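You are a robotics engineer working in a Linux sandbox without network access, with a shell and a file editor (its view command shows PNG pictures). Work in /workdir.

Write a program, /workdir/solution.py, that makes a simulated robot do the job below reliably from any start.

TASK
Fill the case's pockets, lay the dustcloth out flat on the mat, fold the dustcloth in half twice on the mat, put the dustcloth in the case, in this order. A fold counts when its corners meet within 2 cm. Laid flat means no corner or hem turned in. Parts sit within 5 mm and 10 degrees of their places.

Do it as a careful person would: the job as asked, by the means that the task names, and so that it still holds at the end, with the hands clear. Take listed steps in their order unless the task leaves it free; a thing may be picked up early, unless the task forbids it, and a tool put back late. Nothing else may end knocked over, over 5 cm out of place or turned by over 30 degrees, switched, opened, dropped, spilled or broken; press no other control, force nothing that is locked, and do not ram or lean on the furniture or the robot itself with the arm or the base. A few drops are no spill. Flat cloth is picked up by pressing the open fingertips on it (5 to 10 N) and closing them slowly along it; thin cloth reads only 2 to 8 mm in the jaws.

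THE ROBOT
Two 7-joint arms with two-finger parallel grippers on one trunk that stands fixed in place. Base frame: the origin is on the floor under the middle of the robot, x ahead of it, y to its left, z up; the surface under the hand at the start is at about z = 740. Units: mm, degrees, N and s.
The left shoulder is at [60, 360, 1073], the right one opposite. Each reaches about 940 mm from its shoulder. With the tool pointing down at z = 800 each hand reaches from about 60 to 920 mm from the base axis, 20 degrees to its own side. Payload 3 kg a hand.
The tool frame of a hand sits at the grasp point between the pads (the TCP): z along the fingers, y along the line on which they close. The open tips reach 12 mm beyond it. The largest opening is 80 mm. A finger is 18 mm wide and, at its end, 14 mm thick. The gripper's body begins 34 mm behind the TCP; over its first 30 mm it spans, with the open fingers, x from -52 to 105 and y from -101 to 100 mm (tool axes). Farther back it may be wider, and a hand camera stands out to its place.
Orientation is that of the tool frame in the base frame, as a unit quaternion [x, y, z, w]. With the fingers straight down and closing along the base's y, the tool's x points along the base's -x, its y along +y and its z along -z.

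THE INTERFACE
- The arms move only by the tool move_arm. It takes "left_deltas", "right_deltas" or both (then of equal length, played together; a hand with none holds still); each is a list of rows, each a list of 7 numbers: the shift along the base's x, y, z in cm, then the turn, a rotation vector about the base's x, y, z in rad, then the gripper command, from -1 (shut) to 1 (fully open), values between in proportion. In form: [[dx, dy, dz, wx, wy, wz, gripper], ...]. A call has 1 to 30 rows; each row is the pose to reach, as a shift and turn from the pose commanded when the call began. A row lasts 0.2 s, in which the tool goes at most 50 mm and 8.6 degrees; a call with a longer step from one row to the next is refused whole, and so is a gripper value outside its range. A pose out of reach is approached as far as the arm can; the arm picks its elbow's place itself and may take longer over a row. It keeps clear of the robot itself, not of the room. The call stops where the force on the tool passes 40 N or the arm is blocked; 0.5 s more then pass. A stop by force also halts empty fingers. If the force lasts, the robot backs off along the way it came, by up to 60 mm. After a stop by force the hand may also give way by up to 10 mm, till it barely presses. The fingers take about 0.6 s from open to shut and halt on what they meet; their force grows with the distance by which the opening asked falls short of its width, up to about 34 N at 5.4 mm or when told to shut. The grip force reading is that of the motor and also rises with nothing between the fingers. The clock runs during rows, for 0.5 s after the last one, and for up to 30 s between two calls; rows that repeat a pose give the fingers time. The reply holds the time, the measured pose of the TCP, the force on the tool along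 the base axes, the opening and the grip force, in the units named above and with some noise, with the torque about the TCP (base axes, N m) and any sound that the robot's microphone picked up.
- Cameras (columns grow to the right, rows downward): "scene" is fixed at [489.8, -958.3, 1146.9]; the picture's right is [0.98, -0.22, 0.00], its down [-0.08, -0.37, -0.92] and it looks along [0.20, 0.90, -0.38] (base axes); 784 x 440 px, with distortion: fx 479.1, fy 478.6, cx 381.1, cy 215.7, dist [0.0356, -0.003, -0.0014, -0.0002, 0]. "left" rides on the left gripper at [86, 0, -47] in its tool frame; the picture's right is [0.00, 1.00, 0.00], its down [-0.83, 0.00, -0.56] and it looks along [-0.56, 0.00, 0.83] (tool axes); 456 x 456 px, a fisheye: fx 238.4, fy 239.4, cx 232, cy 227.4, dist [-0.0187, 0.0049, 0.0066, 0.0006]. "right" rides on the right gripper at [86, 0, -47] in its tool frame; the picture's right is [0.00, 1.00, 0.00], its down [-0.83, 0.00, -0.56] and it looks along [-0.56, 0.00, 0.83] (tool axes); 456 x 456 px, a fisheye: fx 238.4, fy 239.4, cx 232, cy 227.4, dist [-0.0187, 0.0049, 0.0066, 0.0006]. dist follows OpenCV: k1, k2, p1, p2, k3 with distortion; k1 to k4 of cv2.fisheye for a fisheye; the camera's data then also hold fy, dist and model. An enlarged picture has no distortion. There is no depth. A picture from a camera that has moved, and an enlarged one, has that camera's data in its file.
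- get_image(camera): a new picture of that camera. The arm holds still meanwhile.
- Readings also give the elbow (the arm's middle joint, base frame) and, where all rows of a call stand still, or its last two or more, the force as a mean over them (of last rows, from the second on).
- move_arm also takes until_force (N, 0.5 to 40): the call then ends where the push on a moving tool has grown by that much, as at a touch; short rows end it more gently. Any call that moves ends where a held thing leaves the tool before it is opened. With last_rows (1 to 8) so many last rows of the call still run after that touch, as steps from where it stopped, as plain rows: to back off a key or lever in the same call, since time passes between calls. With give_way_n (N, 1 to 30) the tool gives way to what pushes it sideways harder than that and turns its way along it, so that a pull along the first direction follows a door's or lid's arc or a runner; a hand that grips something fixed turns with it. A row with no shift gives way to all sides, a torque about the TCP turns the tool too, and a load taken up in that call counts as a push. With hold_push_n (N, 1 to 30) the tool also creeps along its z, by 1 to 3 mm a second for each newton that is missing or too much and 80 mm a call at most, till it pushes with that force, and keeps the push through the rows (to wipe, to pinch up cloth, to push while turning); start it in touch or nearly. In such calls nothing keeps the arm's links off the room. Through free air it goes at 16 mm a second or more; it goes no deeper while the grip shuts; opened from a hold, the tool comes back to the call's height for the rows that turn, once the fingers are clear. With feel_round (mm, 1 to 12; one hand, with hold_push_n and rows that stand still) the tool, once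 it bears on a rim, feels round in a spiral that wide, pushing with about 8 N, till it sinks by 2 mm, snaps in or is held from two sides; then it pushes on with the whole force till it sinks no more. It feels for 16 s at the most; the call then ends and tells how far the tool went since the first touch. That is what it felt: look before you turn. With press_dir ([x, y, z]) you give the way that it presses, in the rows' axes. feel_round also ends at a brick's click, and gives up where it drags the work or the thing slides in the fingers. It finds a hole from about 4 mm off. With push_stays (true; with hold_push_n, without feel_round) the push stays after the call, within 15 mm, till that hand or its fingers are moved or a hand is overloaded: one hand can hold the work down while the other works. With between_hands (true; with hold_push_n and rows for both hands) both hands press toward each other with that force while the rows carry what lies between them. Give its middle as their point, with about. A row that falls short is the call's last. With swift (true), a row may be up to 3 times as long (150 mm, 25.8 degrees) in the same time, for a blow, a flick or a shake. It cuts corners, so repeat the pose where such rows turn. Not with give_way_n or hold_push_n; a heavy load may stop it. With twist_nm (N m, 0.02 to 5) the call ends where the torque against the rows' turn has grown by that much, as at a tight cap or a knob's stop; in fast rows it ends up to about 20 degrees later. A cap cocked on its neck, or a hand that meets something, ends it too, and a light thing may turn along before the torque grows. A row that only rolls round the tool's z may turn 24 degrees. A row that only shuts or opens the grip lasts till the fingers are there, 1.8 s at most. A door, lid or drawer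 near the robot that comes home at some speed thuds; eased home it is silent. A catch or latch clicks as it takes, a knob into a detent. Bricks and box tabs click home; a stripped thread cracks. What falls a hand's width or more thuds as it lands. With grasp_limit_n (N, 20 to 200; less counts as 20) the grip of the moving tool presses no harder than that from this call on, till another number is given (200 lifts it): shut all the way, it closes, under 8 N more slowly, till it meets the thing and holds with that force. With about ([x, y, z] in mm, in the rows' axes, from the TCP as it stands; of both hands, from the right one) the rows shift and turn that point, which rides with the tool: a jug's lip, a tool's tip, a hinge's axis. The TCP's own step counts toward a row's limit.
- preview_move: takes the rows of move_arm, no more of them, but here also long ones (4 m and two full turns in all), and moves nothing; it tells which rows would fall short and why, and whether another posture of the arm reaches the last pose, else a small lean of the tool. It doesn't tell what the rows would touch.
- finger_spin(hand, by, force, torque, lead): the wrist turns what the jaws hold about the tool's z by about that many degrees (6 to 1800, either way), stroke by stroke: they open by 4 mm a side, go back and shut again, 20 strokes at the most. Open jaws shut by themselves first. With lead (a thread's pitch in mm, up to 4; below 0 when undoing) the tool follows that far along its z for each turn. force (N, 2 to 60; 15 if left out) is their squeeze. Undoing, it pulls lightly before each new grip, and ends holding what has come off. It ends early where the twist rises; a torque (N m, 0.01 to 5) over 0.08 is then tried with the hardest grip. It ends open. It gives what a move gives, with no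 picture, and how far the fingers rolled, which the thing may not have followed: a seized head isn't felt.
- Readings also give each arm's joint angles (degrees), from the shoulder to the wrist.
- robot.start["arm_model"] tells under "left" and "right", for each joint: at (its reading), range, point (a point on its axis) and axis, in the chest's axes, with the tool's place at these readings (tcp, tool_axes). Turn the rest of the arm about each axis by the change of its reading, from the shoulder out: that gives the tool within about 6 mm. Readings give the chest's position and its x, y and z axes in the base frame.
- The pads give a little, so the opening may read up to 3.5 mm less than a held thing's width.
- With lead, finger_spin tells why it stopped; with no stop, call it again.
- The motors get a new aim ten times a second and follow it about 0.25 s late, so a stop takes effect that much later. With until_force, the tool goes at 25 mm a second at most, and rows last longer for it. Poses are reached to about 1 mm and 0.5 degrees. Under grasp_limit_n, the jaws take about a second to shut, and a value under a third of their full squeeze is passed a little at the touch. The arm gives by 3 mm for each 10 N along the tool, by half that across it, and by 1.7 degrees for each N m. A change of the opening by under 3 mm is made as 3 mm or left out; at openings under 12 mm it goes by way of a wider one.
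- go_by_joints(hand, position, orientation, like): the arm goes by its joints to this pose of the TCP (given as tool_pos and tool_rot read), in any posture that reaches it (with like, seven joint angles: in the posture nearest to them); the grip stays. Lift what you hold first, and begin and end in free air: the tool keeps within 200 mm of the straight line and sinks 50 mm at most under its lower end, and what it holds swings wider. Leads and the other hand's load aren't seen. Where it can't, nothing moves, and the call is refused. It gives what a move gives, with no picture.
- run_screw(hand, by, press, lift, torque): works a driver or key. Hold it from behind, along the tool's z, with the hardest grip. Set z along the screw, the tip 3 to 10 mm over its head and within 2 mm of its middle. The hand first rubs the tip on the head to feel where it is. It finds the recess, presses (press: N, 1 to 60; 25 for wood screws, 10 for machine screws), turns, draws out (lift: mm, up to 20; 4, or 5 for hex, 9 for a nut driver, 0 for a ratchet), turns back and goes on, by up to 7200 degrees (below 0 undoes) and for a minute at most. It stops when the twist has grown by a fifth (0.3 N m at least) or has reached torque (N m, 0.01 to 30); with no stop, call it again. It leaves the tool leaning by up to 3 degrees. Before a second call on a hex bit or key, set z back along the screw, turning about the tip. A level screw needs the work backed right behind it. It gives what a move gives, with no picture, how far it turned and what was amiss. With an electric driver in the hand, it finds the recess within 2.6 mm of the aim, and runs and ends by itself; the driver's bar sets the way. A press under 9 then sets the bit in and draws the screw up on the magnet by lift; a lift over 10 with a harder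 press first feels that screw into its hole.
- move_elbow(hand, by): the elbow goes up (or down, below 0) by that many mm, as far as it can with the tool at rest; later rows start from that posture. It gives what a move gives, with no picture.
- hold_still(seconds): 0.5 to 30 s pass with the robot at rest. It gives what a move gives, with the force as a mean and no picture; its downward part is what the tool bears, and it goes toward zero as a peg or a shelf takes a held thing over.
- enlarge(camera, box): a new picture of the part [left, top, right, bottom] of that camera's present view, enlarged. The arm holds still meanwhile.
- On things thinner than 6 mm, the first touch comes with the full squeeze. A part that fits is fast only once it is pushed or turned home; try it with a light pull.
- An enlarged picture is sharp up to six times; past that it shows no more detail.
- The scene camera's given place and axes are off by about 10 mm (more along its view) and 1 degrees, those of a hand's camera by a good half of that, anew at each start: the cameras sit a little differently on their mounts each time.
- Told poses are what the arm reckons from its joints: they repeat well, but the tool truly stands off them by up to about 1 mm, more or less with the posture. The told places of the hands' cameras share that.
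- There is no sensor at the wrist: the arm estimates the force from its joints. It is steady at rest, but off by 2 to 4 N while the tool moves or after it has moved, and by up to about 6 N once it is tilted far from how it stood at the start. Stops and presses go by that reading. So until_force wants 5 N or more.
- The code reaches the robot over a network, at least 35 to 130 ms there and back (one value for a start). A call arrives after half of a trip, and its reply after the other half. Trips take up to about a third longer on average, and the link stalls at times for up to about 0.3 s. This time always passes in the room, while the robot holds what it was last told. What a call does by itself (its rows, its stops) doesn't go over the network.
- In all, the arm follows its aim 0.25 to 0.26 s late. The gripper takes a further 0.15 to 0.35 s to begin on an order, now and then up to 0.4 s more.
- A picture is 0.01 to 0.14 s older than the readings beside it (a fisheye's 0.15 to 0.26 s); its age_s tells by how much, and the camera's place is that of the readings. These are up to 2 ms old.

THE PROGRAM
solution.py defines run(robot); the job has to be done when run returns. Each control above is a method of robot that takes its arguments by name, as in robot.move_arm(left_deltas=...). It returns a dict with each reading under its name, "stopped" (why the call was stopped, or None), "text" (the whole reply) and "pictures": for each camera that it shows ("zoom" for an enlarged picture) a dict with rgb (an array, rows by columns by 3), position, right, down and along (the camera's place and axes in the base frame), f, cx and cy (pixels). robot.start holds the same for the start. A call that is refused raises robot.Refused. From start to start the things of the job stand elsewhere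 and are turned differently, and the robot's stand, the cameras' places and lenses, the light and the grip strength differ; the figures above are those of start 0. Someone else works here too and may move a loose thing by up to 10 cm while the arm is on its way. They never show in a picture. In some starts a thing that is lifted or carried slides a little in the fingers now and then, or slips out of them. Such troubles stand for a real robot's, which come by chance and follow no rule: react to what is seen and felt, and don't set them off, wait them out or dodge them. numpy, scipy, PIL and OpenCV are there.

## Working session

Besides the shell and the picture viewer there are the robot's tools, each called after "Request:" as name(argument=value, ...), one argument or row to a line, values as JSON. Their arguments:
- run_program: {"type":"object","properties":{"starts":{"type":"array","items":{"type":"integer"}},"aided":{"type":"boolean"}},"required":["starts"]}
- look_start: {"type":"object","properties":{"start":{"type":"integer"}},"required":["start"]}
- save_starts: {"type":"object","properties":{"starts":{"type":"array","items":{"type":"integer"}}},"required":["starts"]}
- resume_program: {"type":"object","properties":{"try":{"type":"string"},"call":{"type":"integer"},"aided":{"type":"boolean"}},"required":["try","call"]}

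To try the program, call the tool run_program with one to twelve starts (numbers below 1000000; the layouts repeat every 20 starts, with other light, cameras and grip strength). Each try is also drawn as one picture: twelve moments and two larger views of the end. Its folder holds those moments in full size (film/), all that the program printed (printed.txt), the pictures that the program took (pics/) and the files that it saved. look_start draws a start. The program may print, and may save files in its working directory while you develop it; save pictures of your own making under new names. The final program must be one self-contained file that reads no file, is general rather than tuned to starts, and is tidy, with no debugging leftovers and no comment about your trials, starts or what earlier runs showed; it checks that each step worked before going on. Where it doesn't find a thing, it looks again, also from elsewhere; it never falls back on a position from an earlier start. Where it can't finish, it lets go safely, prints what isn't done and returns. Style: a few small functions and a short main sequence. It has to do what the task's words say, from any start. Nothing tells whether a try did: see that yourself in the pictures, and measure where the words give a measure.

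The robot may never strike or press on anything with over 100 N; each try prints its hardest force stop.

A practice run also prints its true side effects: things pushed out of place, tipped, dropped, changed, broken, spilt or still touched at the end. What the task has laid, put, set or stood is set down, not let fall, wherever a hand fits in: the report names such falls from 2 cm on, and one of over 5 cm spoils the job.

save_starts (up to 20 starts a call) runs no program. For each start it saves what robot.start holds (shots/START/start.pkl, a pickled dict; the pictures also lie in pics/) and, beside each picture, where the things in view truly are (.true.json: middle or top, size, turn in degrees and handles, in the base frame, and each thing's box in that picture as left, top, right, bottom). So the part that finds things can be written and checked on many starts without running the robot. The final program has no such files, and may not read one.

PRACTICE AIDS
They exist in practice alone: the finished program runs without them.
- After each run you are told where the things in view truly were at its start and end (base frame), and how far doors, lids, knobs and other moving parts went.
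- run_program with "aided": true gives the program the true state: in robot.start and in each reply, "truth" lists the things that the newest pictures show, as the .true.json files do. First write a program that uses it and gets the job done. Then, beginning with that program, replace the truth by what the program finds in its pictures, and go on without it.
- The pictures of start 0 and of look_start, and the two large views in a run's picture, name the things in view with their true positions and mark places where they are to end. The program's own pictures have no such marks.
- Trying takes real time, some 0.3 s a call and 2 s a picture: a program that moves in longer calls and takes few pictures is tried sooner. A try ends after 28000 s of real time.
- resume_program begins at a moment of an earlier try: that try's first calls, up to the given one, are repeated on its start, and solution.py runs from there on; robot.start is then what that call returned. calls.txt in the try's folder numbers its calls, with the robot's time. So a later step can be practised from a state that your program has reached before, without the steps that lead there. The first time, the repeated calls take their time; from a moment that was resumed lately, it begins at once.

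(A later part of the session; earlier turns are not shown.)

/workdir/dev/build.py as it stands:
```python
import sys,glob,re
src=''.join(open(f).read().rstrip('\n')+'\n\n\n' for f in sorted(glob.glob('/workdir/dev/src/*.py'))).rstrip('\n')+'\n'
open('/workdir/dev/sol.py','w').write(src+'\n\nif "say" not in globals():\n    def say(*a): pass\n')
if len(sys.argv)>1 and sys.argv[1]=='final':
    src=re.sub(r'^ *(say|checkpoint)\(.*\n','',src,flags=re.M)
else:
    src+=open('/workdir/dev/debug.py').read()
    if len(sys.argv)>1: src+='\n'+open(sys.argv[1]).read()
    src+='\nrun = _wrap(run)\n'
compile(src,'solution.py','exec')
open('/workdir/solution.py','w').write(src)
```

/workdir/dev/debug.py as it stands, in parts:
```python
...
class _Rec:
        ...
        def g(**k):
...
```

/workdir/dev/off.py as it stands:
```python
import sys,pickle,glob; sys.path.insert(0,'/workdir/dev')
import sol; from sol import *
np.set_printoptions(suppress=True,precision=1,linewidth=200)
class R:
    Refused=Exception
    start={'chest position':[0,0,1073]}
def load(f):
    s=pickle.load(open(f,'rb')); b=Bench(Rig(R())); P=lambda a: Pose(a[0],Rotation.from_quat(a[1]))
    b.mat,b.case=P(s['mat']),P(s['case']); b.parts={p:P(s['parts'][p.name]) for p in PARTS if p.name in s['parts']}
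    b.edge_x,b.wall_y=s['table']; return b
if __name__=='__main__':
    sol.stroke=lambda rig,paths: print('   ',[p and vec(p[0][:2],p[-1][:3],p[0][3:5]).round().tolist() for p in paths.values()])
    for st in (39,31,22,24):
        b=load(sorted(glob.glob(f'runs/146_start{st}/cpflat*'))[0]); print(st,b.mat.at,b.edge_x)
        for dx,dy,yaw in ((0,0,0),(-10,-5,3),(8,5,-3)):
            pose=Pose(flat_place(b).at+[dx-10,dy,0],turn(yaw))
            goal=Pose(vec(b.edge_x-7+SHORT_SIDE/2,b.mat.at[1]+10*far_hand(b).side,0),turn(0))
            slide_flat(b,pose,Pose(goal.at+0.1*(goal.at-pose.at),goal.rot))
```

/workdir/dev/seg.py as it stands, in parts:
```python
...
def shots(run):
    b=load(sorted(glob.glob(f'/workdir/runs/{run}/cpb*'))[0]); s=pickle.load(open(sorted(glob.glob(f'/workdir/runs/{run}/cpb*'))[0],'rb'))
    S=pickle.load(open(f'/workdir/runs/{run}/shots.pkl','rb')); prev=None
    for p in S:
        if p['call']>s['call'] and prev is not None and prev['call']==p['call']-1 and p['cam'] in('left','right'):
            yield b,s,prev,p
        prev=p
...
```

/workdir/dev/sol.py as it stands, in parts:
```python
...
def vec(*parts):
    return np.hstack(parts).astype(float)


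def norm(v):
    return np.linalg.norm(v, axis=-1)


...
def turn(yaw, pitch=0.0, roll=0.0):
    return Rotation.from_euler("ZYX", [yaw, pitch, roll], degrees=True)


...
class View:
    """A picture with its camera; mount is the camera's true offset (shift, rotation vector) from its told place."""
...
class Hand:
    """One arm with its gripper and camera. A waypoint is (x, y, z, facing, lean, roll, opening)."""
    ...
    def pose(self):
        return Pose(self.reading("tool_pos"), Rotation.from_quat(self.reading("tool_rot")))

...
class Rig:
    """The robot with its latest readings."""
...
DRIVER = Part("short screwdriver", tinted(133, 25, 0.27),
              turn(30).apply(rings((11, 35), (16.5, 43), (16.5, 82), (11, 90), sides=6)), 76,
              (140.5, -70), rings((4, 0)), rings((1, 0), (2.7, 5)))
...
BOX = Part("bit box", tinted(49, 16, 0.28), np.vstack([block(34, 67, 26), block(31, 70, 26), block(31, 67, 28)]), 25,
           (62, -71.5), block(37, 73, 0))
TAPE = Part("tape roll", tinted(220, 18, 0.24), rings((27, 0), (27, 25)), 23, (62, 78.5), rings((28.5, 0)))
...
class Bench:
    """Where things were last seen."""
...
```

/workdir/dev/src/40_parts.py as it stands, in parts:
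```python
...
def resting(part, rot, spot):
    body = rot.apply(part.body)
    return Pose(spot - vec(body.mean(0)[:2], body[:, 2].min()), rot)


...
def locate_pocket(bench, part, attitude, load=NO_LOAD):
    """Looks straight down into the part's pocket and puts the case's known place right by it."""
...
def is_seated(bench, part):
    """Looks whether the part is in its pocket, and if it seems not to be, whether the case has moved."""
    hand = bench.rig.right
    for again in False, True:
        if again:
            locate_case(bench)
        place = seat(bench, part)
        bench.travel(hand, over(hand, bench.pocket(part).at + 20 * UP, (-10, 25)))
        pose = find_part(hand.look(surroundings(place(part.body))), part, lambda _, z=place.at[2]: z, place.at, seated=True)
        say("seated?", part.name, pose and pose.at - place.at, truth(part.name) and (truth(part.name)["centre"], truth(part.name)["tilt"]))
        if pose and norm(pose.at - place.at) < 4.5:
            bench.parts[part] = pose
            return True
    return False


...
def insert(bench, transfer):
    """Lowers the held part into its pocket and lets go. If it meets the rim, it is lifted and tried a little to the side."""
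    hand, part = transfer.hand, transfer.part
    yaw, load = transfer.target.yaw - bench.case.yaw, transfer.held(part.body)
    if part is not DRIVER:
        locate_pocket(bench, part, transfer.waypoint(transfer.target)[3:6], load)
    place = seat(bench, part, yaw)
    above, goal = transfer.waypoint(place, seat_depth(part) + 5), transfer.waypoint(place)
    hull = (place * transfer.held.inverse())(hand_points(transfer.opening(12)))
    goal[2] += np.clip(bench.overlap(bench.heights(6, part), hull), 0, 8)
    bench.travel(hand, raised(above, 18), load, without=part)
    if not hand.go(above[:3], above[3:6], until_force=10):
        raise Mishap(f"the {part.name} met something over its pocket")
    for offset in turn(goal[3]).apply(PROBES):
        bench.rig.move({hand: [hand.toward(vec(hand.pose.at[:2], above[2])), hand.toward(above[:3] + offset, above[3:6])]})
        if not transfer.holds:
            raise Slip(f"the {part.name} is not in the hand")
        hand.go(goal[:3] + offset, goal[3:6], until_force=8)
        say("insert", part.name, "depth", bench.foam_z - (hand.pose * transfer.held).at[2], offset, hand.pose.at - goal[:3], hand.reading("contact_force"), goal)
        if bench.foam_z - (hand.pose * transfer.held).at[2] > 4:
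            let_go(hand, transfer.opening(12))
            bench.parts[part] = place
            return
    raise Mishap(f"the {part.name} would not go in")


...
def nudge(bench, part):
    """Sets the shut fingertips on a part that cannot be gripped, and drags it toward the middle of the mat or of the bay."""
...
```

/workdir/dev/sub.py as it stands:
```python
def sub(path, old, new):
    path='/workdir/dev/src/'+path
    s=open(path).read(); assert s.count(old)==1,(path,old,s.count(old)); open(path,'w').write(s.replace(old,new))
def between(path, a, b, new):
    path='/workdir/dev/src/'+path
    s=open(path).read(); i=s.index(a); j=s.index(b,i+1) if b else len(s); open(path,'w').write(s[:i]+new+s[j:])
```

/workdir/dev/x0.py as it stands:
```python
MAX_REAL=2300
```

```bash
cd /workdir && python3 - <<'EOF'
import sys; sys.path.insert(0,'/workdir/dev')
from sub import *
sub('40_parts.py','''        if bench.foam_z - (hand.pose * transfer.held).at[2] > 4:
''','''        depth = bench.foam_z - (hand.pose * transfer.held).at[2]
        if depth > 8 or depth > 4 and hand.pose.at[2] - goal[2] < 3:
''')
sub('40_parts.py','norm(pose.at - place.at) < 4.5:','norm(pose.at - place.at) < 3:')
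EOF
python3 dev/build.py dev/x0.py; grep -h "seated? tape\|seated? bit" runs/14[678]_*/log.txt | sed 's/.*seated? //' | awk -F'[][]' '{split($2,a," "); printf "%s%.1f\n",$1,sqrt(a[1]^2+a[2]^2)}' | sort | uniq -c | tail -32 | tr '\n' ';'; cd dev; python3 - <<'EOF'
from off import *
b=load(sorted(glob.glob('/workdir/runs/148_start104/cpa*'))[0])
p=pickle.load(open('/workdir/runs/148_start104/shots.pkl','rb'))[-1]; b.rig.readings=p['read']
Bench.travel=lambda self,h,g,*a,**k: print('travel',g.round())
Hand.look=lambda self,a=None: View(p,p['mount'])
for att in ((-10,25), vec(-90,30,0)):
    try: locate_pocket(b,DRIVER,att)
    except Mishap as e: print(e)
EOF
```

```text
      2 bit box 0.4;      1 bit box 0.5;      6 bit box 0.6;      2 bit box 0.7;      3 bit box 0.8;      3 bit box 0.9;      1 bit box 1.1;      2 bit box 1.2;      4 bit box 1.3;      1 bit box 1.4;      2 bit box 1.5;      1 bit box 1.7;      1 bit box 1.8;      1 bit box 1.9;      1 bit box 3.0;     92 bit box None (948.2;      1 tape roll 0.2;      1 tape roll 0.3;      2 tape roll 0.5;      5 tape roll 0.6;      2 tape roll 0.7;      3 tape roll 0.8;      4 tape roll 0.9;      4 tape roll 1.0;      1 tape roll 1.1;      1 tape roll 1.2;      2 tape roll 1.3;      3 tape roll 1.5;      1 tape roll 1.7;      3 tape roll 1.8;      1 tape roll 1.9;      1 tape roll 3.2;travel [ 821. -465.  857.  -10.   25.    0.   80.]
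Traceback (most recent call last):
  File "<stdin>", line 7, in <module>
  File "/workdir/dev/sol.py", line 953, in locate_pocket
    locate_case(bench, attitude, load, without)
    ~~~~~~~~~~~^^^^^^^^^^^^^^^^^^^^^^^^^^^^^^^^
  File "/workdir/dev/sol.py", line 937, in locate_case
    bench.travel(hand, hand.gazing(bench.case.at + [60, 0, 0], 380, attitude), load, without)
                       ~~~~~~~~~~~^^^^^^^^^^^^^^^^^^^^^^^^^^^^^^^^^^^^^^^^^^^
  File "/workdir/dev/sol.py", line 342, in gazing
    return self.waypoint(target - tool_turn(attitude).apply(LENS + distance * GAZE), attitude)
                                  ~~~~~~~~~^^^^^^^^^^
  File "/workdir/dev/sol.py", line 68, in tool_turn
    return Rotation.from_euler("ZXY", [attitude[0], attitude[2], -attitude[1]], degrees=True) * turn(0, 0, 180)
                                                    ~~~~~~~~^^^
IndexError: tuple index out of range
```

```bash
cd /workdir && sed -i 's/(-10, 25))/(-10, 25, 0))/' dev/src/40_parts.py && grep -n "(-10, 25" dev/src/40_parts.py | cut -c1-120; python3 dev/build.py dev/x0.py; grep "seated? bit box \[" runs/14[678]_*/log.txt | awk -F'[][]' '{split($4,a," "); if (a[1]^2+a[2]^2>6) print}' | cut -c1-200; cd dev; python3 - <<'EOF'
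from off import *
b=load(sorted(glob.glob('/workdir/runs/148_start104/cpa*'))[0])
p=pickle.load(open('/workdir/runs/148_start104/shots.pkl','rb'))[-1]; b.rig.readings=p['read']
Bench.travel=lambda self,h,g,*a,**k: print('travel',g.round())
Hand.look=lambda self,a=None: View(p,p['mount'])
sol.find_pocket=lambda *a: None
for att in ((-10,25,0), vec(-90,30,0)):
    try: locate_pocket(b,DRIVER,att)
    except Mishap as e: print(e)
print(is_seated(b,TAPE))
Rig.move=lambda self,paths,**k: True
b.parts={BOX:resting(BOX,turn(-81,-90),vec(728,-327,744))}
sol.say=lambda *a: print(*a)
nudge(b,BOX)
EOF
```

```text
185:        bench.travel(hand, over(hand, bench.pocket(part).at + 20 * UP, (-10, 25, 0)))
282:            locate_pocket(bench, part, (-10, 25, 0))
runs/147_start46/log.txt:[108 t154.6] seated? bit box [-0. -3.  0.] ([814.0, -485.0, 786.0], 0)
travel [ 821. -465.  857.  -10.   25.    0.   80.]
travel [ 719. -391. 1041.  -10.   25.    0.   80.]
travel [ 823. -468.  868.  -10.   15.    0.   80.]
travel [ 734. -396. 1041.  -10.   25.    0.   80.]
travel [ 818. -467.  875.  -10.   10.    0.   80.]
travel [ 734. -396. 1041.  -10.   25.    0.   80.]
the pocket for the short screwdriver was not found
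travel [ 893. -429.  852.  -90.   30.    0.   80.]
travel [ 812. -304. 1033.  -90.   30.    0.   80.]
travel [ 893. -415.  862.  -90.   20.    0.   80.]
travel [ 812. -304. 1033.  -90.   30.    0.   80.]
travel [ 893. -403.  875.  -90.   10.    0.   80.]
travel [ 812. -304. 1033.  -90.   30.    0.   80.]
the pocket for the short screwdriver was not found
travel [ 757. -321.  877.  -10.   25.    0.   80.]
Traceback (most recent call last):
  File "<stdin>", line 10, in <module>
  File "/workdir/dev/sol.py", line 966, in is_seated
    say("seated?", part.name, pose and pose.at - place.at, truth(part.name) and (truth(part.name)["centre"], truth(part.name)["tilt"]))
                                                           ^^^^^
NameError: name 'truth' is not defined
```

```bash
cd /workdir/dev; python3 - <<'EOF'
from off import *
sol.truth=lambda n: None
b=load(sorted(glob.glob('/workdir/runs/148_start104/cpa*'))[0])
p=pickle.load(open('/workdir/runs/148_start104/shots.pkl','rb'))[-1]; b.rig.readings=p['read']
Bench.travel=lambda self,h,g,*a,**k: print('travel',g.round())
Hand.look=lambda self,a=None: View(p,p['mount'])
print(is_seated(b,TAPE))
Rig.move=lambda self,paths,**k: True
b.parts={BOX:resting(BOX,turn(-81,-90),vec(728,-327,744))}
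sol.say=lambda *a: print(*a)
nudge(b,BOX)
EOF
cd ..; python3 dev/build.py dev/x0.py
```

```text
travel [ 742. -316.  877.  -10.   25.    0.   80.]
travel [ 787. -403. 1051.  -10.   12.    0.   80.]
travel [ 757. -321.  877.  -10.   25.    0.   80.]
True
nudge bit box [ 728. -327.  778.] [-20.5 -34.4   0. ] 0 0
travel [ 728. -327.  800.   -0.    0.    0.    0.]
```

Request:
run_program(
  starts=[104,122,123,125,128,131,133,134,135,136,138,139],
  aided=false,
)

```text
start 104: the program ran to its end; ended at 755 s after 362 calls; force stops 0; side effects: none; picture: runs/149_start104/film.png
truly, at the start (base frame, mm): grease pot middle [625.0, 47.0, 763.0], turned 94.0 degrees; thread lock bottle middle [718.0, 119.0, 782.0], turned 86.0 degrees; tape roll middle [808.0, -160.0, 754.0], turned -58.0 degrees; wax stick middle [802.0, 56.0, 773.0], turned -166.0 degrees; bit box middle [664.0, -173.0, 756.0], turned 96.0 degrees; short screwdriver middle [761.0, -34.0, 756.0], turned -142.0 degrees; dustcloth middle [804.0, 258.0, 764.0], its own corners [[733.0, 298.0, 741.0], [778.0, 188.0, 740.0], [819.0, 167.0, 741.0], [877.0, 369.0, 743.0]], 24% lying open; mat top [745.0, -50.0, 742.0], turned -90.0 degrees; case top [676.0, -410.0, 744.0], turned -90.0 degrees; blue kit case middle [750.0, -410.0, 763.0], turned -90.0 degrees
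truly, at the end (base frame, mm): grease pot middle [888.0, -328.0, 793.0], turned 49.0 degrees; thread lock bottle middle [895.0, -401.0, 812.0], turned 52.0 degrees; tape roll middle [814.0, -336.0, 784.0], turned -93.0 degrees; wax stick middle [813.0, -409.0, 803.0], turned 163.0 degrees; bit box middle [814.0, -485.0, 786.0], turned 90.0 degrees; short screwdriver middle [892.0, -484.0, 794.0], turned 135.0 degrees; dustcloth middle [678.0, -433.0, 747.0], its own corners [[592.0, -365.0, 745.0], [592.0, -367.0, 744.0], [595.0, -367.0, 756.0], [595.0, -365.0, 756.0]], 26% lying open; mat top [745.0, -50.0, 742.0], turned -90.0 degrees; case top [676.0, -414.0, 744.0], turned -90.0 degrees; blue kit case middle [750.0, -414.0, 763.0], turned -90.0 degrees

start 122: the program ran to its end; ended at 36 s after 31 calls; force stops 1, the hardest at 40 N; side effects: none; picture: runs/149_start122/film.png
truly, at the start (base frame, mm): grease pot middle [569.0, -9.0, 763.0], turned -73.0 degrees; thread lock bottle middle [814.0, -138.0, 782.0], turned 134.0 degrees; tape roll middle [686.0, 84.0, 754.0], turned 114.0 degrees; wax stick middle [644.0, -12.0, 773.0], turned -165.0 degrees; bit box middle [802.0, 19.0, 756.0], turned 44.0 degrees; short screwdriver middle [641.0, -147.0, 756.0], turned -140.0 degrees; dustcloth middle [740.0, 330.0, 760.0], its own corners [[664.0, 384.0, 742.0], [701.0, 263.0, 742.0], [727.0, 242.0, 749.0], [851.0, 407.0, 741.0]], 25% lying open; mat top [745.0, -50.0, 742.0], turned -90.0 degrees; case top [676.0, -410.0, 744.0], turned -90.0 degrees
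truly, at the end (base frame, mm): grease pot middle [569.0, -9.0, 763.0], turned -73.0 degrees; thread lock bottle middle [814.0, -138.0, 782.0], turned 134.0 degrees; tape roll middle [686.0, 84.0, 754.0], turned 114.0 degrees; wax stick middle [644.0, -12.0, 773.0], turned -165.0 degrees; bit box middle [802.0, 19.0, 756.0], turned 44.0 degrees; short screwdriver middle [641.0, -147.0, 756.0], turned -140.0 degrees; dustcloth middle [740.0, 330.0, 760.0], its own corners [[664.0, 384.0, 742.0], [701.0, 263.0, 742.0], [727.0, 242.0, 749.0], [851.0, 407.0, 741.0]], 25% lying open; mat top [745.0, -50.0, 742.0], turned -90.0 degrees; case top [676.0, -410.0, 744.0], turned -90.0 degrees; blue kit case middle [750.0, -410.0, 763.0], turned -90.0 degrees
truly, parts that move: top tool cabinet drawer slides from 0 (shut) to 375 (open) mm: 0 at the start, 0 to 0 on the way, 0 at the end; bottom left fixings cabinet drawer slides from 0 (shut) to 125 (open) mm: 0 at the start, 0 to 0 on the way, 0 at the end; second tool cabinet drawer slides from 0 (shut) to 375 (open) mm: 0 at the start, 0 to 0 on the way, 0 at the end; bottom second fixings cabinet drawer slides from 0 (shut) to 125 (open) mm: 0 at the start, 0 to 0 on the way, 0 at the end; third second fixings cabinet drawer slides from 0 (shut) to 125 (open) mm: 0 at the start, 0 to 0 on the way, 0 at the end
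Not done: the pockets are not filled and the dustcloth is not stowed (stopped in row 6 (right hand): the force on the tool passed its limit at 40 N (the readings are from after the stop); the commanded pose is now the measured one).

start 123: the program ran to its end; ended at 1272 s after 578 calls; force stops 1, the hardest at 40 N; side effects: none; picture: runs/149_start123/film.png
truly, at the start (base frame, mm): grease pot middle [860.0, -196.0, 763.0], turned -108.0 degrees; thread lock bottle middle [654.0, 113.0, 782.0], turned -171.0 degrees; tape roll middle [772.0, -125.0, 754.0], turned -140.0 degrees; wax stick middle [701.0, -183.0, 773.0], turned -90.0 degrees; bit box middle [622.0, 34.0, 756.0], turned 163.0 degrees; short screwdriver middle [733.0, 13.0, 756.0], turned 178.0 degrees; dustcloth middle [698.0, 352.0, 761.0], its own corners [[609.0, 356.0, 741.0], [687.0, 277.0, 742.0], [727.0, 260.0, 741.0], [761.0, 471.0, 742.0]], 24% lying open; mat top [745.0, -50.0, 742.0], turned -90.0 degrees; case top [676.0, -410.0, 744.0], turned -90.0 degrees; blue kit case middle [750.0, -410.0, 763.0], turned -90.0 degrees
truly, at the end (base frame, mm): grease pot middle [889.0, -326.0, 793.0], turned -134.0 degrees; thread lock bottle middle [895.0, -398.0, 812.0], turned 147.0 degrees; tape roll middle [814.0, -332.0, 784.0], turned -180.0 degrees; wax stick middle [814.0, -405.0, 803.0], turned -125.0 degrees; bit box middle [814.0, -482.0, 786.0], turned 90.0 degrees; short screwdriver middle [893.0, -481.0, 794.0], turned 140.0 degrees; dustcloth middle [675.0, -430.0, 747.0], its own corners [[591.0, -361.0, 756.0], [592.0, -363.0, 754.0], [593.0, -360.0, 746.0], [593.0, -365.0, 745.0]], 25% lying open; mat top [745.0, -50.0, 742.0],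 turned -90.0 degrees; case top [676.0, -410.0, 744.0], turned -90.0 degrees; blue kit case middle [750.0, -410.0, 763.0], turned -90.0 degrees

start 125: the program ran to its end; ended at 1265 s after 569 calls; force stops 0; side effects: none; picture: runs/149_start125/film.png
truly, at the start (base frame, mm): grease pot middle [825.0, -181.0, 763.0], turned 37.0 degrees; thread lock bottle middle [814.0, -59.0, 782.0], turned 137.0 degrees; tape roll middle [739.0, -115.0, 754.0], turned -124.0 degrees; wax stick middle [650.0, 56.0, 773.0], turned -39.0 degrees; bit box middle [764.0, 38.0, 756.0], turned 165.0 degrees; short screwdriver middle [652.0, -91.0, 756.0], turned -166.0 degrees; dustcloth middle [678.0, 293.0, 761.0], its own corners [[592.0, 312.0, 741.0], [665.0, 205.0, 741.0], [695.0, 201.0, 741.0], [727.0, 408.0, 763.0]], 22% lying open; mat top [745.0, -50.0, 742.0], turned -90.0 degrees; case top [676.0, -410.0, 744.0], turned -90.0 degrees; blue kit case middle [750.0, -410.0, 763.0], turned -90.0 degrees
truly, at the end (base frame, mm): grease pot middle [888.0, -327.0, 793.0], turned 18.0 degrees; thread lock bottle middle [895.0, -399.0, 812.0], turned 120.0 degrees; tape roll middle [815.0, -333.0, 784.0], turned 6.0 degrees; wax stick middle [813.0, -405.0, 803.0], turned -69.0 degrees; bit box middle [813.0, -483.0, 786.0], turned 90.0 degrees; short screwdriver middle [891.0, -481.0, 794.0], turned 140.0 degrees; dustcloth middle [675.0, -431.0, 747.0], its own corners [[589.0, -366.0, 752.0], [588.0, -362.0, 746.0], [588.0, -363.0, 745.0], [588.0, -365.0, 745.0]], 26% lying open; mat top [745.0, -50.0, 742.0], turned -90.0 degrees; case top [676.0, -410.0, 744.0], turned -90.0 degrees; blue kit case middle [750.0, -410.0, 763.0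], turned -90.0 degrees

start 128: the program ran to its end; ended at 1710 s after 787 calls; force stops 0; side effects: dust cloth is still touched; picture: runs/149_start128/film.png
truly, at the start (base frame, mm): grease pot middle [755.0, -19.0, 763.0], turned 164.0 degrees; thread lock bottle middle [830.0, -31.0, 782.0], turned 99.0 degrees; tape roll middle [712.0, -195.0, 754.0], turned 88.0 degrees; wax stick middle [779.0, -115.0, 773.0], turned 21.0 degrees; bit box middle [622.0, 22.0, 756.0], turned -13.0 degrees; short screwdriver middle [652.0, -73.0, 756.0], turned -172.0 degrees; dustcloth middle [673.0, 304.0, 761.0], its own corners [[578.0, 304.0, 741.0], [647.0, 222.0, 741.0], [697.0, 208.0, 741.0], [759.0, 404.0, 741.0]], 24% lying open; mat top [745.0, -50.0, 742.0], turned -90.0 degrees; case top [676.0, -410.0, 744.0], turned -90.0 degrees; blue kit case middle [750.0, -410.0, 763.0], turned -90.0 degrees
truly, at the end (base frame, mm): grease pot middle [887.0, -324.0, 793.0], turned 88.0 degrees; thread lock bottle middle [895.0, -397.0, 812.0], turned 74.0 degrees; tape roll middle [814.0, -332.0, 784.0], turned 68.0 degrees; wax stick middle [813.0, -404.0, 803.0], turned -9.0 degrees; bit box middle [815.0, -483.0, 786.0], turned 90.0 degrees; short screwdriver middle [892.0, -480.0, 794.0], turned 141.0 degrees; dustcloth middle [678.0, 192.0, 754.0], its own corners [[638.0, 246.0, 746.0], [651.0, 232.0, 740.0], [695.0, 24.0, 743.0], [692.0, 53.0, 746.0]], 30% lying open; mat top [745.0, -50.0, 742.0], turned -90.0 degrees; case top [675.0, -411.0, 744.0], turned -90.0 degrees; blue kit case middle [749.0, -410.0, 763.0], turned -90.0 degrees; leaflet middle [1073.0, -39.0, 873.0], turned -84.0 degrees
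dev limit

start 131: the program ran to its end; ended at 836 s after 417 calls; force stops 4, the hardest at 40 N; side effects: none; picture: runs/149_start131/film.png
truly, at the start (base frame, mm): grease pot middle [776.0, 33.0, 763.0], turned 27.0 degrees; thread lock bottle middle [861.0, 15.0, 782.0], turned -141.0 degrees; tape roll middle [741.0, 110.0, 754.0], turned -172.0 degrees; wax stick middle [812.0, 191.0, 773.0], turned 12.0 degrees; bit box middle [785.0, -101.0, 756.0], turned 19.0 degrees; short screwdriver middle [687.0, 9.0, 756.0], turned -172.0 degrees; dustcloth middle [796.0, 403.0, 764.0], its own corners [[728.0, 447.0, 741.0], [775.0, 338.0, 742.0], [814.0, 304.0, 741.0], [883.0, 503.0, 743.0]], 24% lying open; mat top [745.0, 50.0, 742.0], turned -90.0 degrees; case top [676.0, -310.0, 744.0], turned -90.0 degrees; blue kit case middle [750.0, -310.0, 763.0], turned -90.0 degrees
truly, at the end (base frame, mm): grease pot middle [888.0, -226.0, 793.0], turned -18.0 degrees; thread lock bottle middle [895.0, -298.0, 812.0], turned 177.0 degrees; tape roll middle [814.0, -232.0, 784.0], turned 178.0 degrees; wax stick middle [814.0, -304.0, 803.0], turned -27.0 degrees; bit box middle [813.0, -381.0, 786.0], turned -90.0 degrees; short screwdriver middle [891.0, -379.0, 794.0], turned 150.0 degrees; dustcloth middle [678.0, -330.0, 747.0], its own corners [[764.0, -261.0, 750.0], [763.0, -264.0, 748.0], [763.0, -263.0, 756.0], [764.0, -265.0, 755.0]], 26% lying open; mat top [745.0, 50.0, 742.0], turned -90.0 degrees; case top [676.0, -310.0, 744.0], turned -90.0 degrees; blue kit case middle [750.0, -310.0, 763.0], turned -90.0 degrees

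start 133: the program ran to its end; ended at 1519 s after 742 calls; force stops 1, the hardest at 47 N; side effects: dust cloth is still touched; picture: runs/149_start133/film.png
truly, at the start (base frame, mm): grease pot middle [825.0, -168.0, 763.0], turned 49.0 degrees; thread lock bottle middle [839.0, -82.0, 782.0], turned 87.0 degrees; tape roll middle [693.0, 4.0, 754.0], turned -10.0 degrees; wax stick middle [766.0, 7.0, 773.0], turned -156.0 degrees; bit box middle [781.0, 79.0, 756.0], turned -27.0 degrees; short screwdriver middle [731.0, -144.0, 756.0], turned -144.0 degrees; dustcloth middle [715.0, 290.0, 762.0], its own corners [[643.0, 332.0, 741.0], [690.0, 220.0, 742.0], [734.0, 194.0, 741.0], [816.0, 373.0, 742.0]], 23% lying open; mat top [745.0, -50.0, 742.0], turned -90.0 degrees; case top [676.0, -410.0, 744.0], turned -90.0 degrees; blue kit case middle [750.0, -410.0, 763.0], turned -90.0 degrees
truly, at the end (base frame, mm): grease pot middle [891.0, -299.0, 793.0], turned 14.0 degrees; thread lock bottle middle [897.0, -372.0, 812.0], turned 70.0 degrees; tape roll middle [817.0, -307.0, 784.0], turned -51.0 degrees; wax stick middle [816.0, -378.0, 803.0], turned 19.0 degrees; bit box middle [816.0, -456.0, 786.0], turned 90.0 degrees; short screwdriver middle [895.0, -455.0, 794.0], turned 140.0 degrees; dustcloth middle [682.0, 160.0, 998.0], its own corners [[672.0, 105.0, 1186.0], [606.0, 217.0, 920.0], [681.0, 204.0, 792.0], [664.0, 119.0, 946.0]], 11% lying open; mat top [745.0, -50.0, 742.0], turned -90.0 degrees; case top [678.0, -385.0, 744.0], turned -90.0 degrees
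dev limit

start 134: the program ran to its end; ended at 689 s after 340 calls; force stops 0; side effects: none; picture: runs/149_start134/film.png
truly, at the start (base frame, mm): grease pot middle [832.0, -146.0, 763.0], turned -79.0 degrees; thread lock bottle middle [784.0, -69.0, 782.0], turned -90.0 degrees; tape roll middle [662.0, -171.0, 754.0], turned -167.0 degrees; wax stick middle [758.0, -171.0, 773.0], turned 11.0 degrees; bit box middle [721.0, -24.0, 756.0], turned 109.0 degrees; short screwdriver middle [629.0, -74.0, 756.0], turned -166.0 degrees; dustcloth middle [715.0, 302.0, 762.0], its own corners [[632.0, 352.0, 741.0], [668.0, 225.0, 741.0], [698.0, 205.0, 741.0], [822.0, 391.0, 742.0]], 24% lying open; mat top [745.0, -50.0, 742.0], turned -90.0 degrees; case top [676.0, -410.0, 744.0], turned -90.0 degrees; blue kit case middle [750.0, -410.0, 763.0], turned -90.0 degrees
truly, at the end (base frame, mm): grease pot middle [888.0, -327.0, 793.0], turned -96.0 degrees; thread lock bottle middle [895.0, -400.0, 812.0], turned -130.0 degrees; tape roll middle [813.0, -331.0, 784.0], turned -177.0 degrees; wax stick middle [814.0, -405.0, 803.0], turned -14.0 degrees; bit box middle [814.0, -484.0, 786.0], turned 90.0 degrees; short screwdriver middle [892.0, -481.0, 794.0], turned 140.0 degrees; dustcloth middle [682.0, -442.0, 747.0], its own corners [[604.0, -364.0, 747.0], [606.0, -377.0, 750.0], [599.0, -369.0, 745.0], [601.0, -365.0, 748.0]], 26% lying open; mat top [745.0, -50.0, 742.0], turned -90.0 degrees; case top [676.0, -410.0, 744.0], turned -90.0 degrees; blue kit case middle [750.0, -410.0, 763.0], turned -90.0 degrees

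start 135: the program ran to its end; ended at 746 s after 366 calls; force stops 0; side effects: none; picture: runs/149_start135/film.png
truly, at the start (base frame, mm): grease pot middle [804.0, -217.0, 763.0], turned 1.0 degrees; thread lock bottle middle [782.0, 105.0, 782.0], turned -62.0 degrees; tape roll middle [646.0, 26.0, 754.0], turned 18.0 degrees; wax stick middle [826.0, -140.0, 773.0], turned 38.0 degrees; bit box middle [752.0, -108.0, 756.0], turned 41.0 degrees; short screwdriver middle [621.0, -176.0, 756.0], turned -168.0 degrees; dustcloth middle [793.0, 322.0, 762.0], its own corners [[724.0, 376.0, 741.0], [762.0, 248.0, 741.0], [811.0, 223.0, 741.0], [847.0, 443.0, 741.0]], 22% lying open; mat top [745.0, -50.0, 742.0], turned -90.0 degrees; case top [676.0, -410.0, 744.0], turned -90.0 degrees
truly, at the end (base frame, mm): grease pot middle [890.0, -328.0, 793.0], turned -115.0 degrees; thread lock bottle middle [895.0, -399.0, 812.0], turned -93.0 degrees; tape roll middle [815.0, -333.0, 784.0], turned -38.0 degrees; wax stick middle [814.0, -406.0, 803.0], turned 9.0 degrees; bit box middle [813.0, -484.0, 786.0], turned 90.0 degrees; short screwdriver middle [892.0, -482.0, 794.0], turned 140.0 degrees; dustcloth middle [673.0, -434.0, 747.0], its own corners [[589.0, -365.0, 745.0], [588.0, -366.0, 745.0], [589.0, -364.0, 747.0], [590.0, -367.0, 750.0]], 27% lying open; mat top [745.0, -50.0, 742.0], turned -90.0 degrees; case top [676.0, -411.0, 744.0], turned -90.0 degrees; blue kit case middle [750.0, -411.0, 763.0], turned -90.0 degrees

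start 136: the program ran to its end; ended at 1060 s after 483 calls; force stops 0; side effects: none; picture: runs/149_start136/film.png
truly, at the start (base frame, mm): grease pot middle [765.0, -193.0, 763.0], turned -176.0 degrees; thread lock bottle middle [660.0, 95.0, 782.0], turned -53.0 degrees; tape roll middle [635.0, -174.0, 754.0], turned -78.0 degrees; wax stick middle [595.0, 92.0, 773.0], turned 14.0 degrees; bit box middle [732.0, -62.0, 756.0], turned -48.0 degrees; short screwdriver middle [627.0, -57.0, 756.0], turned -172.0 degrees; dustcloth middle [814.0, 305.0, 762.0], its own corners [[759.0, 356.0, 741.0], [772.0, 250.0, 742.0], [803.0, 207.0, 741.0], [917.0, 368.0, 743.0]], 23% lying open; mat top [745.0, -50.0, 742.0], turned -90.0 degrees; case top [676.0, -410.0, 744.0], turned -90.0 degrees; blue kit case middle [750.0, -410.0, 763.0], turned -90.0 degrees
truly, at the end (base frame, mm): grease pot middle [888.0, -326.0, 793.0], turned 158.0 degrees; thread lock bottle middle [894.0, -400.0, 812.0], turned -179.0 degrees; tape roll middle [813.0, -333.0, 784.0], turned -104.0 degrees; wax stick middle [814.0, -405.0, 803.0], turned -38.0 degrees; bit box middle [813.0, -483.0, 786.0], turned -90.0 degrees; short screwdriver middle [892.0, -481.0, 794.0], turned 140.0 degrees; dustcloth middle [676.0, -428.0, 747.0], its own corners [[588.0, -360.0, 748.0], [592.0, -359.0, 749.0], [589.0, -362.0, 745.0], [604.0, -375.0, 749.0]], 26% lying open; mat top [745.0, -50.0, 742.0], turned -90.0 degrees; case top [676.0, -410.0, 744.0], turned -90.0 degrees; blue kit case middle [750.0, -410.0, 763.0], turned -90.0 degrees

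start 138: the program ran to its end; ended at 1162 s after 524 calls; force stops 1, the hardest at 40 N; side effects: none; picture: runs/149_start138/film.png
truly, at the start (base frame, mm): grease pot middle [839.0, -198.0, 763.0], turned 47.0 degrees; thread lock bottle middle [723.0, 110.0, 782.0], turned 69.0 degrees; tape roll middle [727.0, -173.0, 754.0], turned 16.0 degrees; wax stick middle [825.0, 12.0, 773.0], turned -13.0 degrees; bit box middle [816.0, -78.0, 756.0], turned 79.0 degrees; short screwdriver middle [671.0, -77.0, 756.0], turned 174.0 degrees; dustcloth middle [758.0, 315.0, 762.0], its own corners [[687.0, 371.0, 741.0], [715.0, 248.0, 741.0], [750.0, 220.0, 741.0], [841.0, 421.0, 760.0]], 21% lying open; mat top [745.0, -50.0, 742.0], turned -90.0 degrees; case top [676.0, -410.0, 744.0], turned -90.0 degrees; blue kit case middle [750.0, -410.0, 763.0], turned -90.0 degrees
truly, at the end (base frame, mm): grease pot middle [889.0, -326.0, 793.0], turned 18.0 degrees; thread lock bottle middle [896.0, -400.0, 812.0], turned 31.0 degrees; tape roll middle [814.0, -333.0, 784.0], turned 0.0 degrees; wax stick middle [814.0, -405.0, 803.0], turned -52.0 degrees; bit box middle [814.0, -482.0, 786.0], turned 90.0 degrees; short screwdriver middle [891.0, -482.0, 794.0], turned 146.0 degrees; dustcloth middle [676.0, -430.0, 747.0], its own corners [[587.0, -362.0, 745.0], [595.0, -363.0, 744.0], [589.0, -365.0, 751.0], [590.0, -362.0, 750.0]], 25% lying open; mat top [745.0, -50.0, 742.0], turned -90.0 degrees; case top [676.0, -410.0, 744.0], turned -90.0 degrees; blue kit case middle [750.0, -410.0, 763.0], turned -90.0 degrees

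start 139: the program ran to its end; ended at 1441 s after 626 calls; force stops 1, the hardest at 40 N; side effects: dust cloth is still touched; picture: runs/149_start139/film.png
truly, at the start (base frame, mm): grease pot middle [697.0, -166.0, 763.0], turned 133.0 degrees; thread lock bottle middle [789.0, -208.0, 782.0], turned -163.0 degrees; tape roll middle [721.0, -29.0, 754.0], turned -164.0 degrees; wax stick middle [872.0, -144.0, 773.0], turned 144.0 degrees; bit box middle [636.0, 165.0, 756.0], turned 24.0 degrees; short screwdriver middle [635.0, -70.0, 756.0], turned -166.0 degrees; dustcloth middle [755.0, 326.0, 760.0], its own corners [[674.0, 355.0, 741.0], [741.0, 252.0, 742.0], [778.0, 234.0, 741.0], [826.0, 441.0, 742.0]], 24% lying open; mat top [745.0, -50.0, 742.0], turned -90.0 degrees; case top [676.0, -410.0, 744.0], turned -90.0 degrees
truly, at the end (base frame, mm): grease pot middle [888.0, -326.0, 793.0], turned 93.0 degrees; thread lock bottle middle [894.0, -399.0, 812.0], turned -169.0 degrees; tape roll middle [813.0, -334.0, 784.0], turned -174.0 degrees; wax stick middle [812.0, -405.0, 803.0], turned 113.0 degrees; bit box middle [812.0, -483.0, 786.0], turned -90.0 degrees; short screwdriver middle [890.0, -481.0, 794.0], turned 139.0 degrees; dustcloth middle [661.0, 126.0, 756.0], its own corners [[610.0, 71.0, 747.0], [648.0, -60.0, 762.0], [733.0, 60.0, 749.0], [652.0, 343.0, 771.0]], 35% lying open; mat top [745.0, -50.0, 742.0], turned -90.0 degrees; case top [675.0, -410.0, 744.0], turned -90.0 degrees; leaflet middle [1064.0, -103.0, 873.0], turned -85.0 degrees; blue kit case middle [749.0, -410.0, 763.0], turned -90.0 degrees
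dev limit
```

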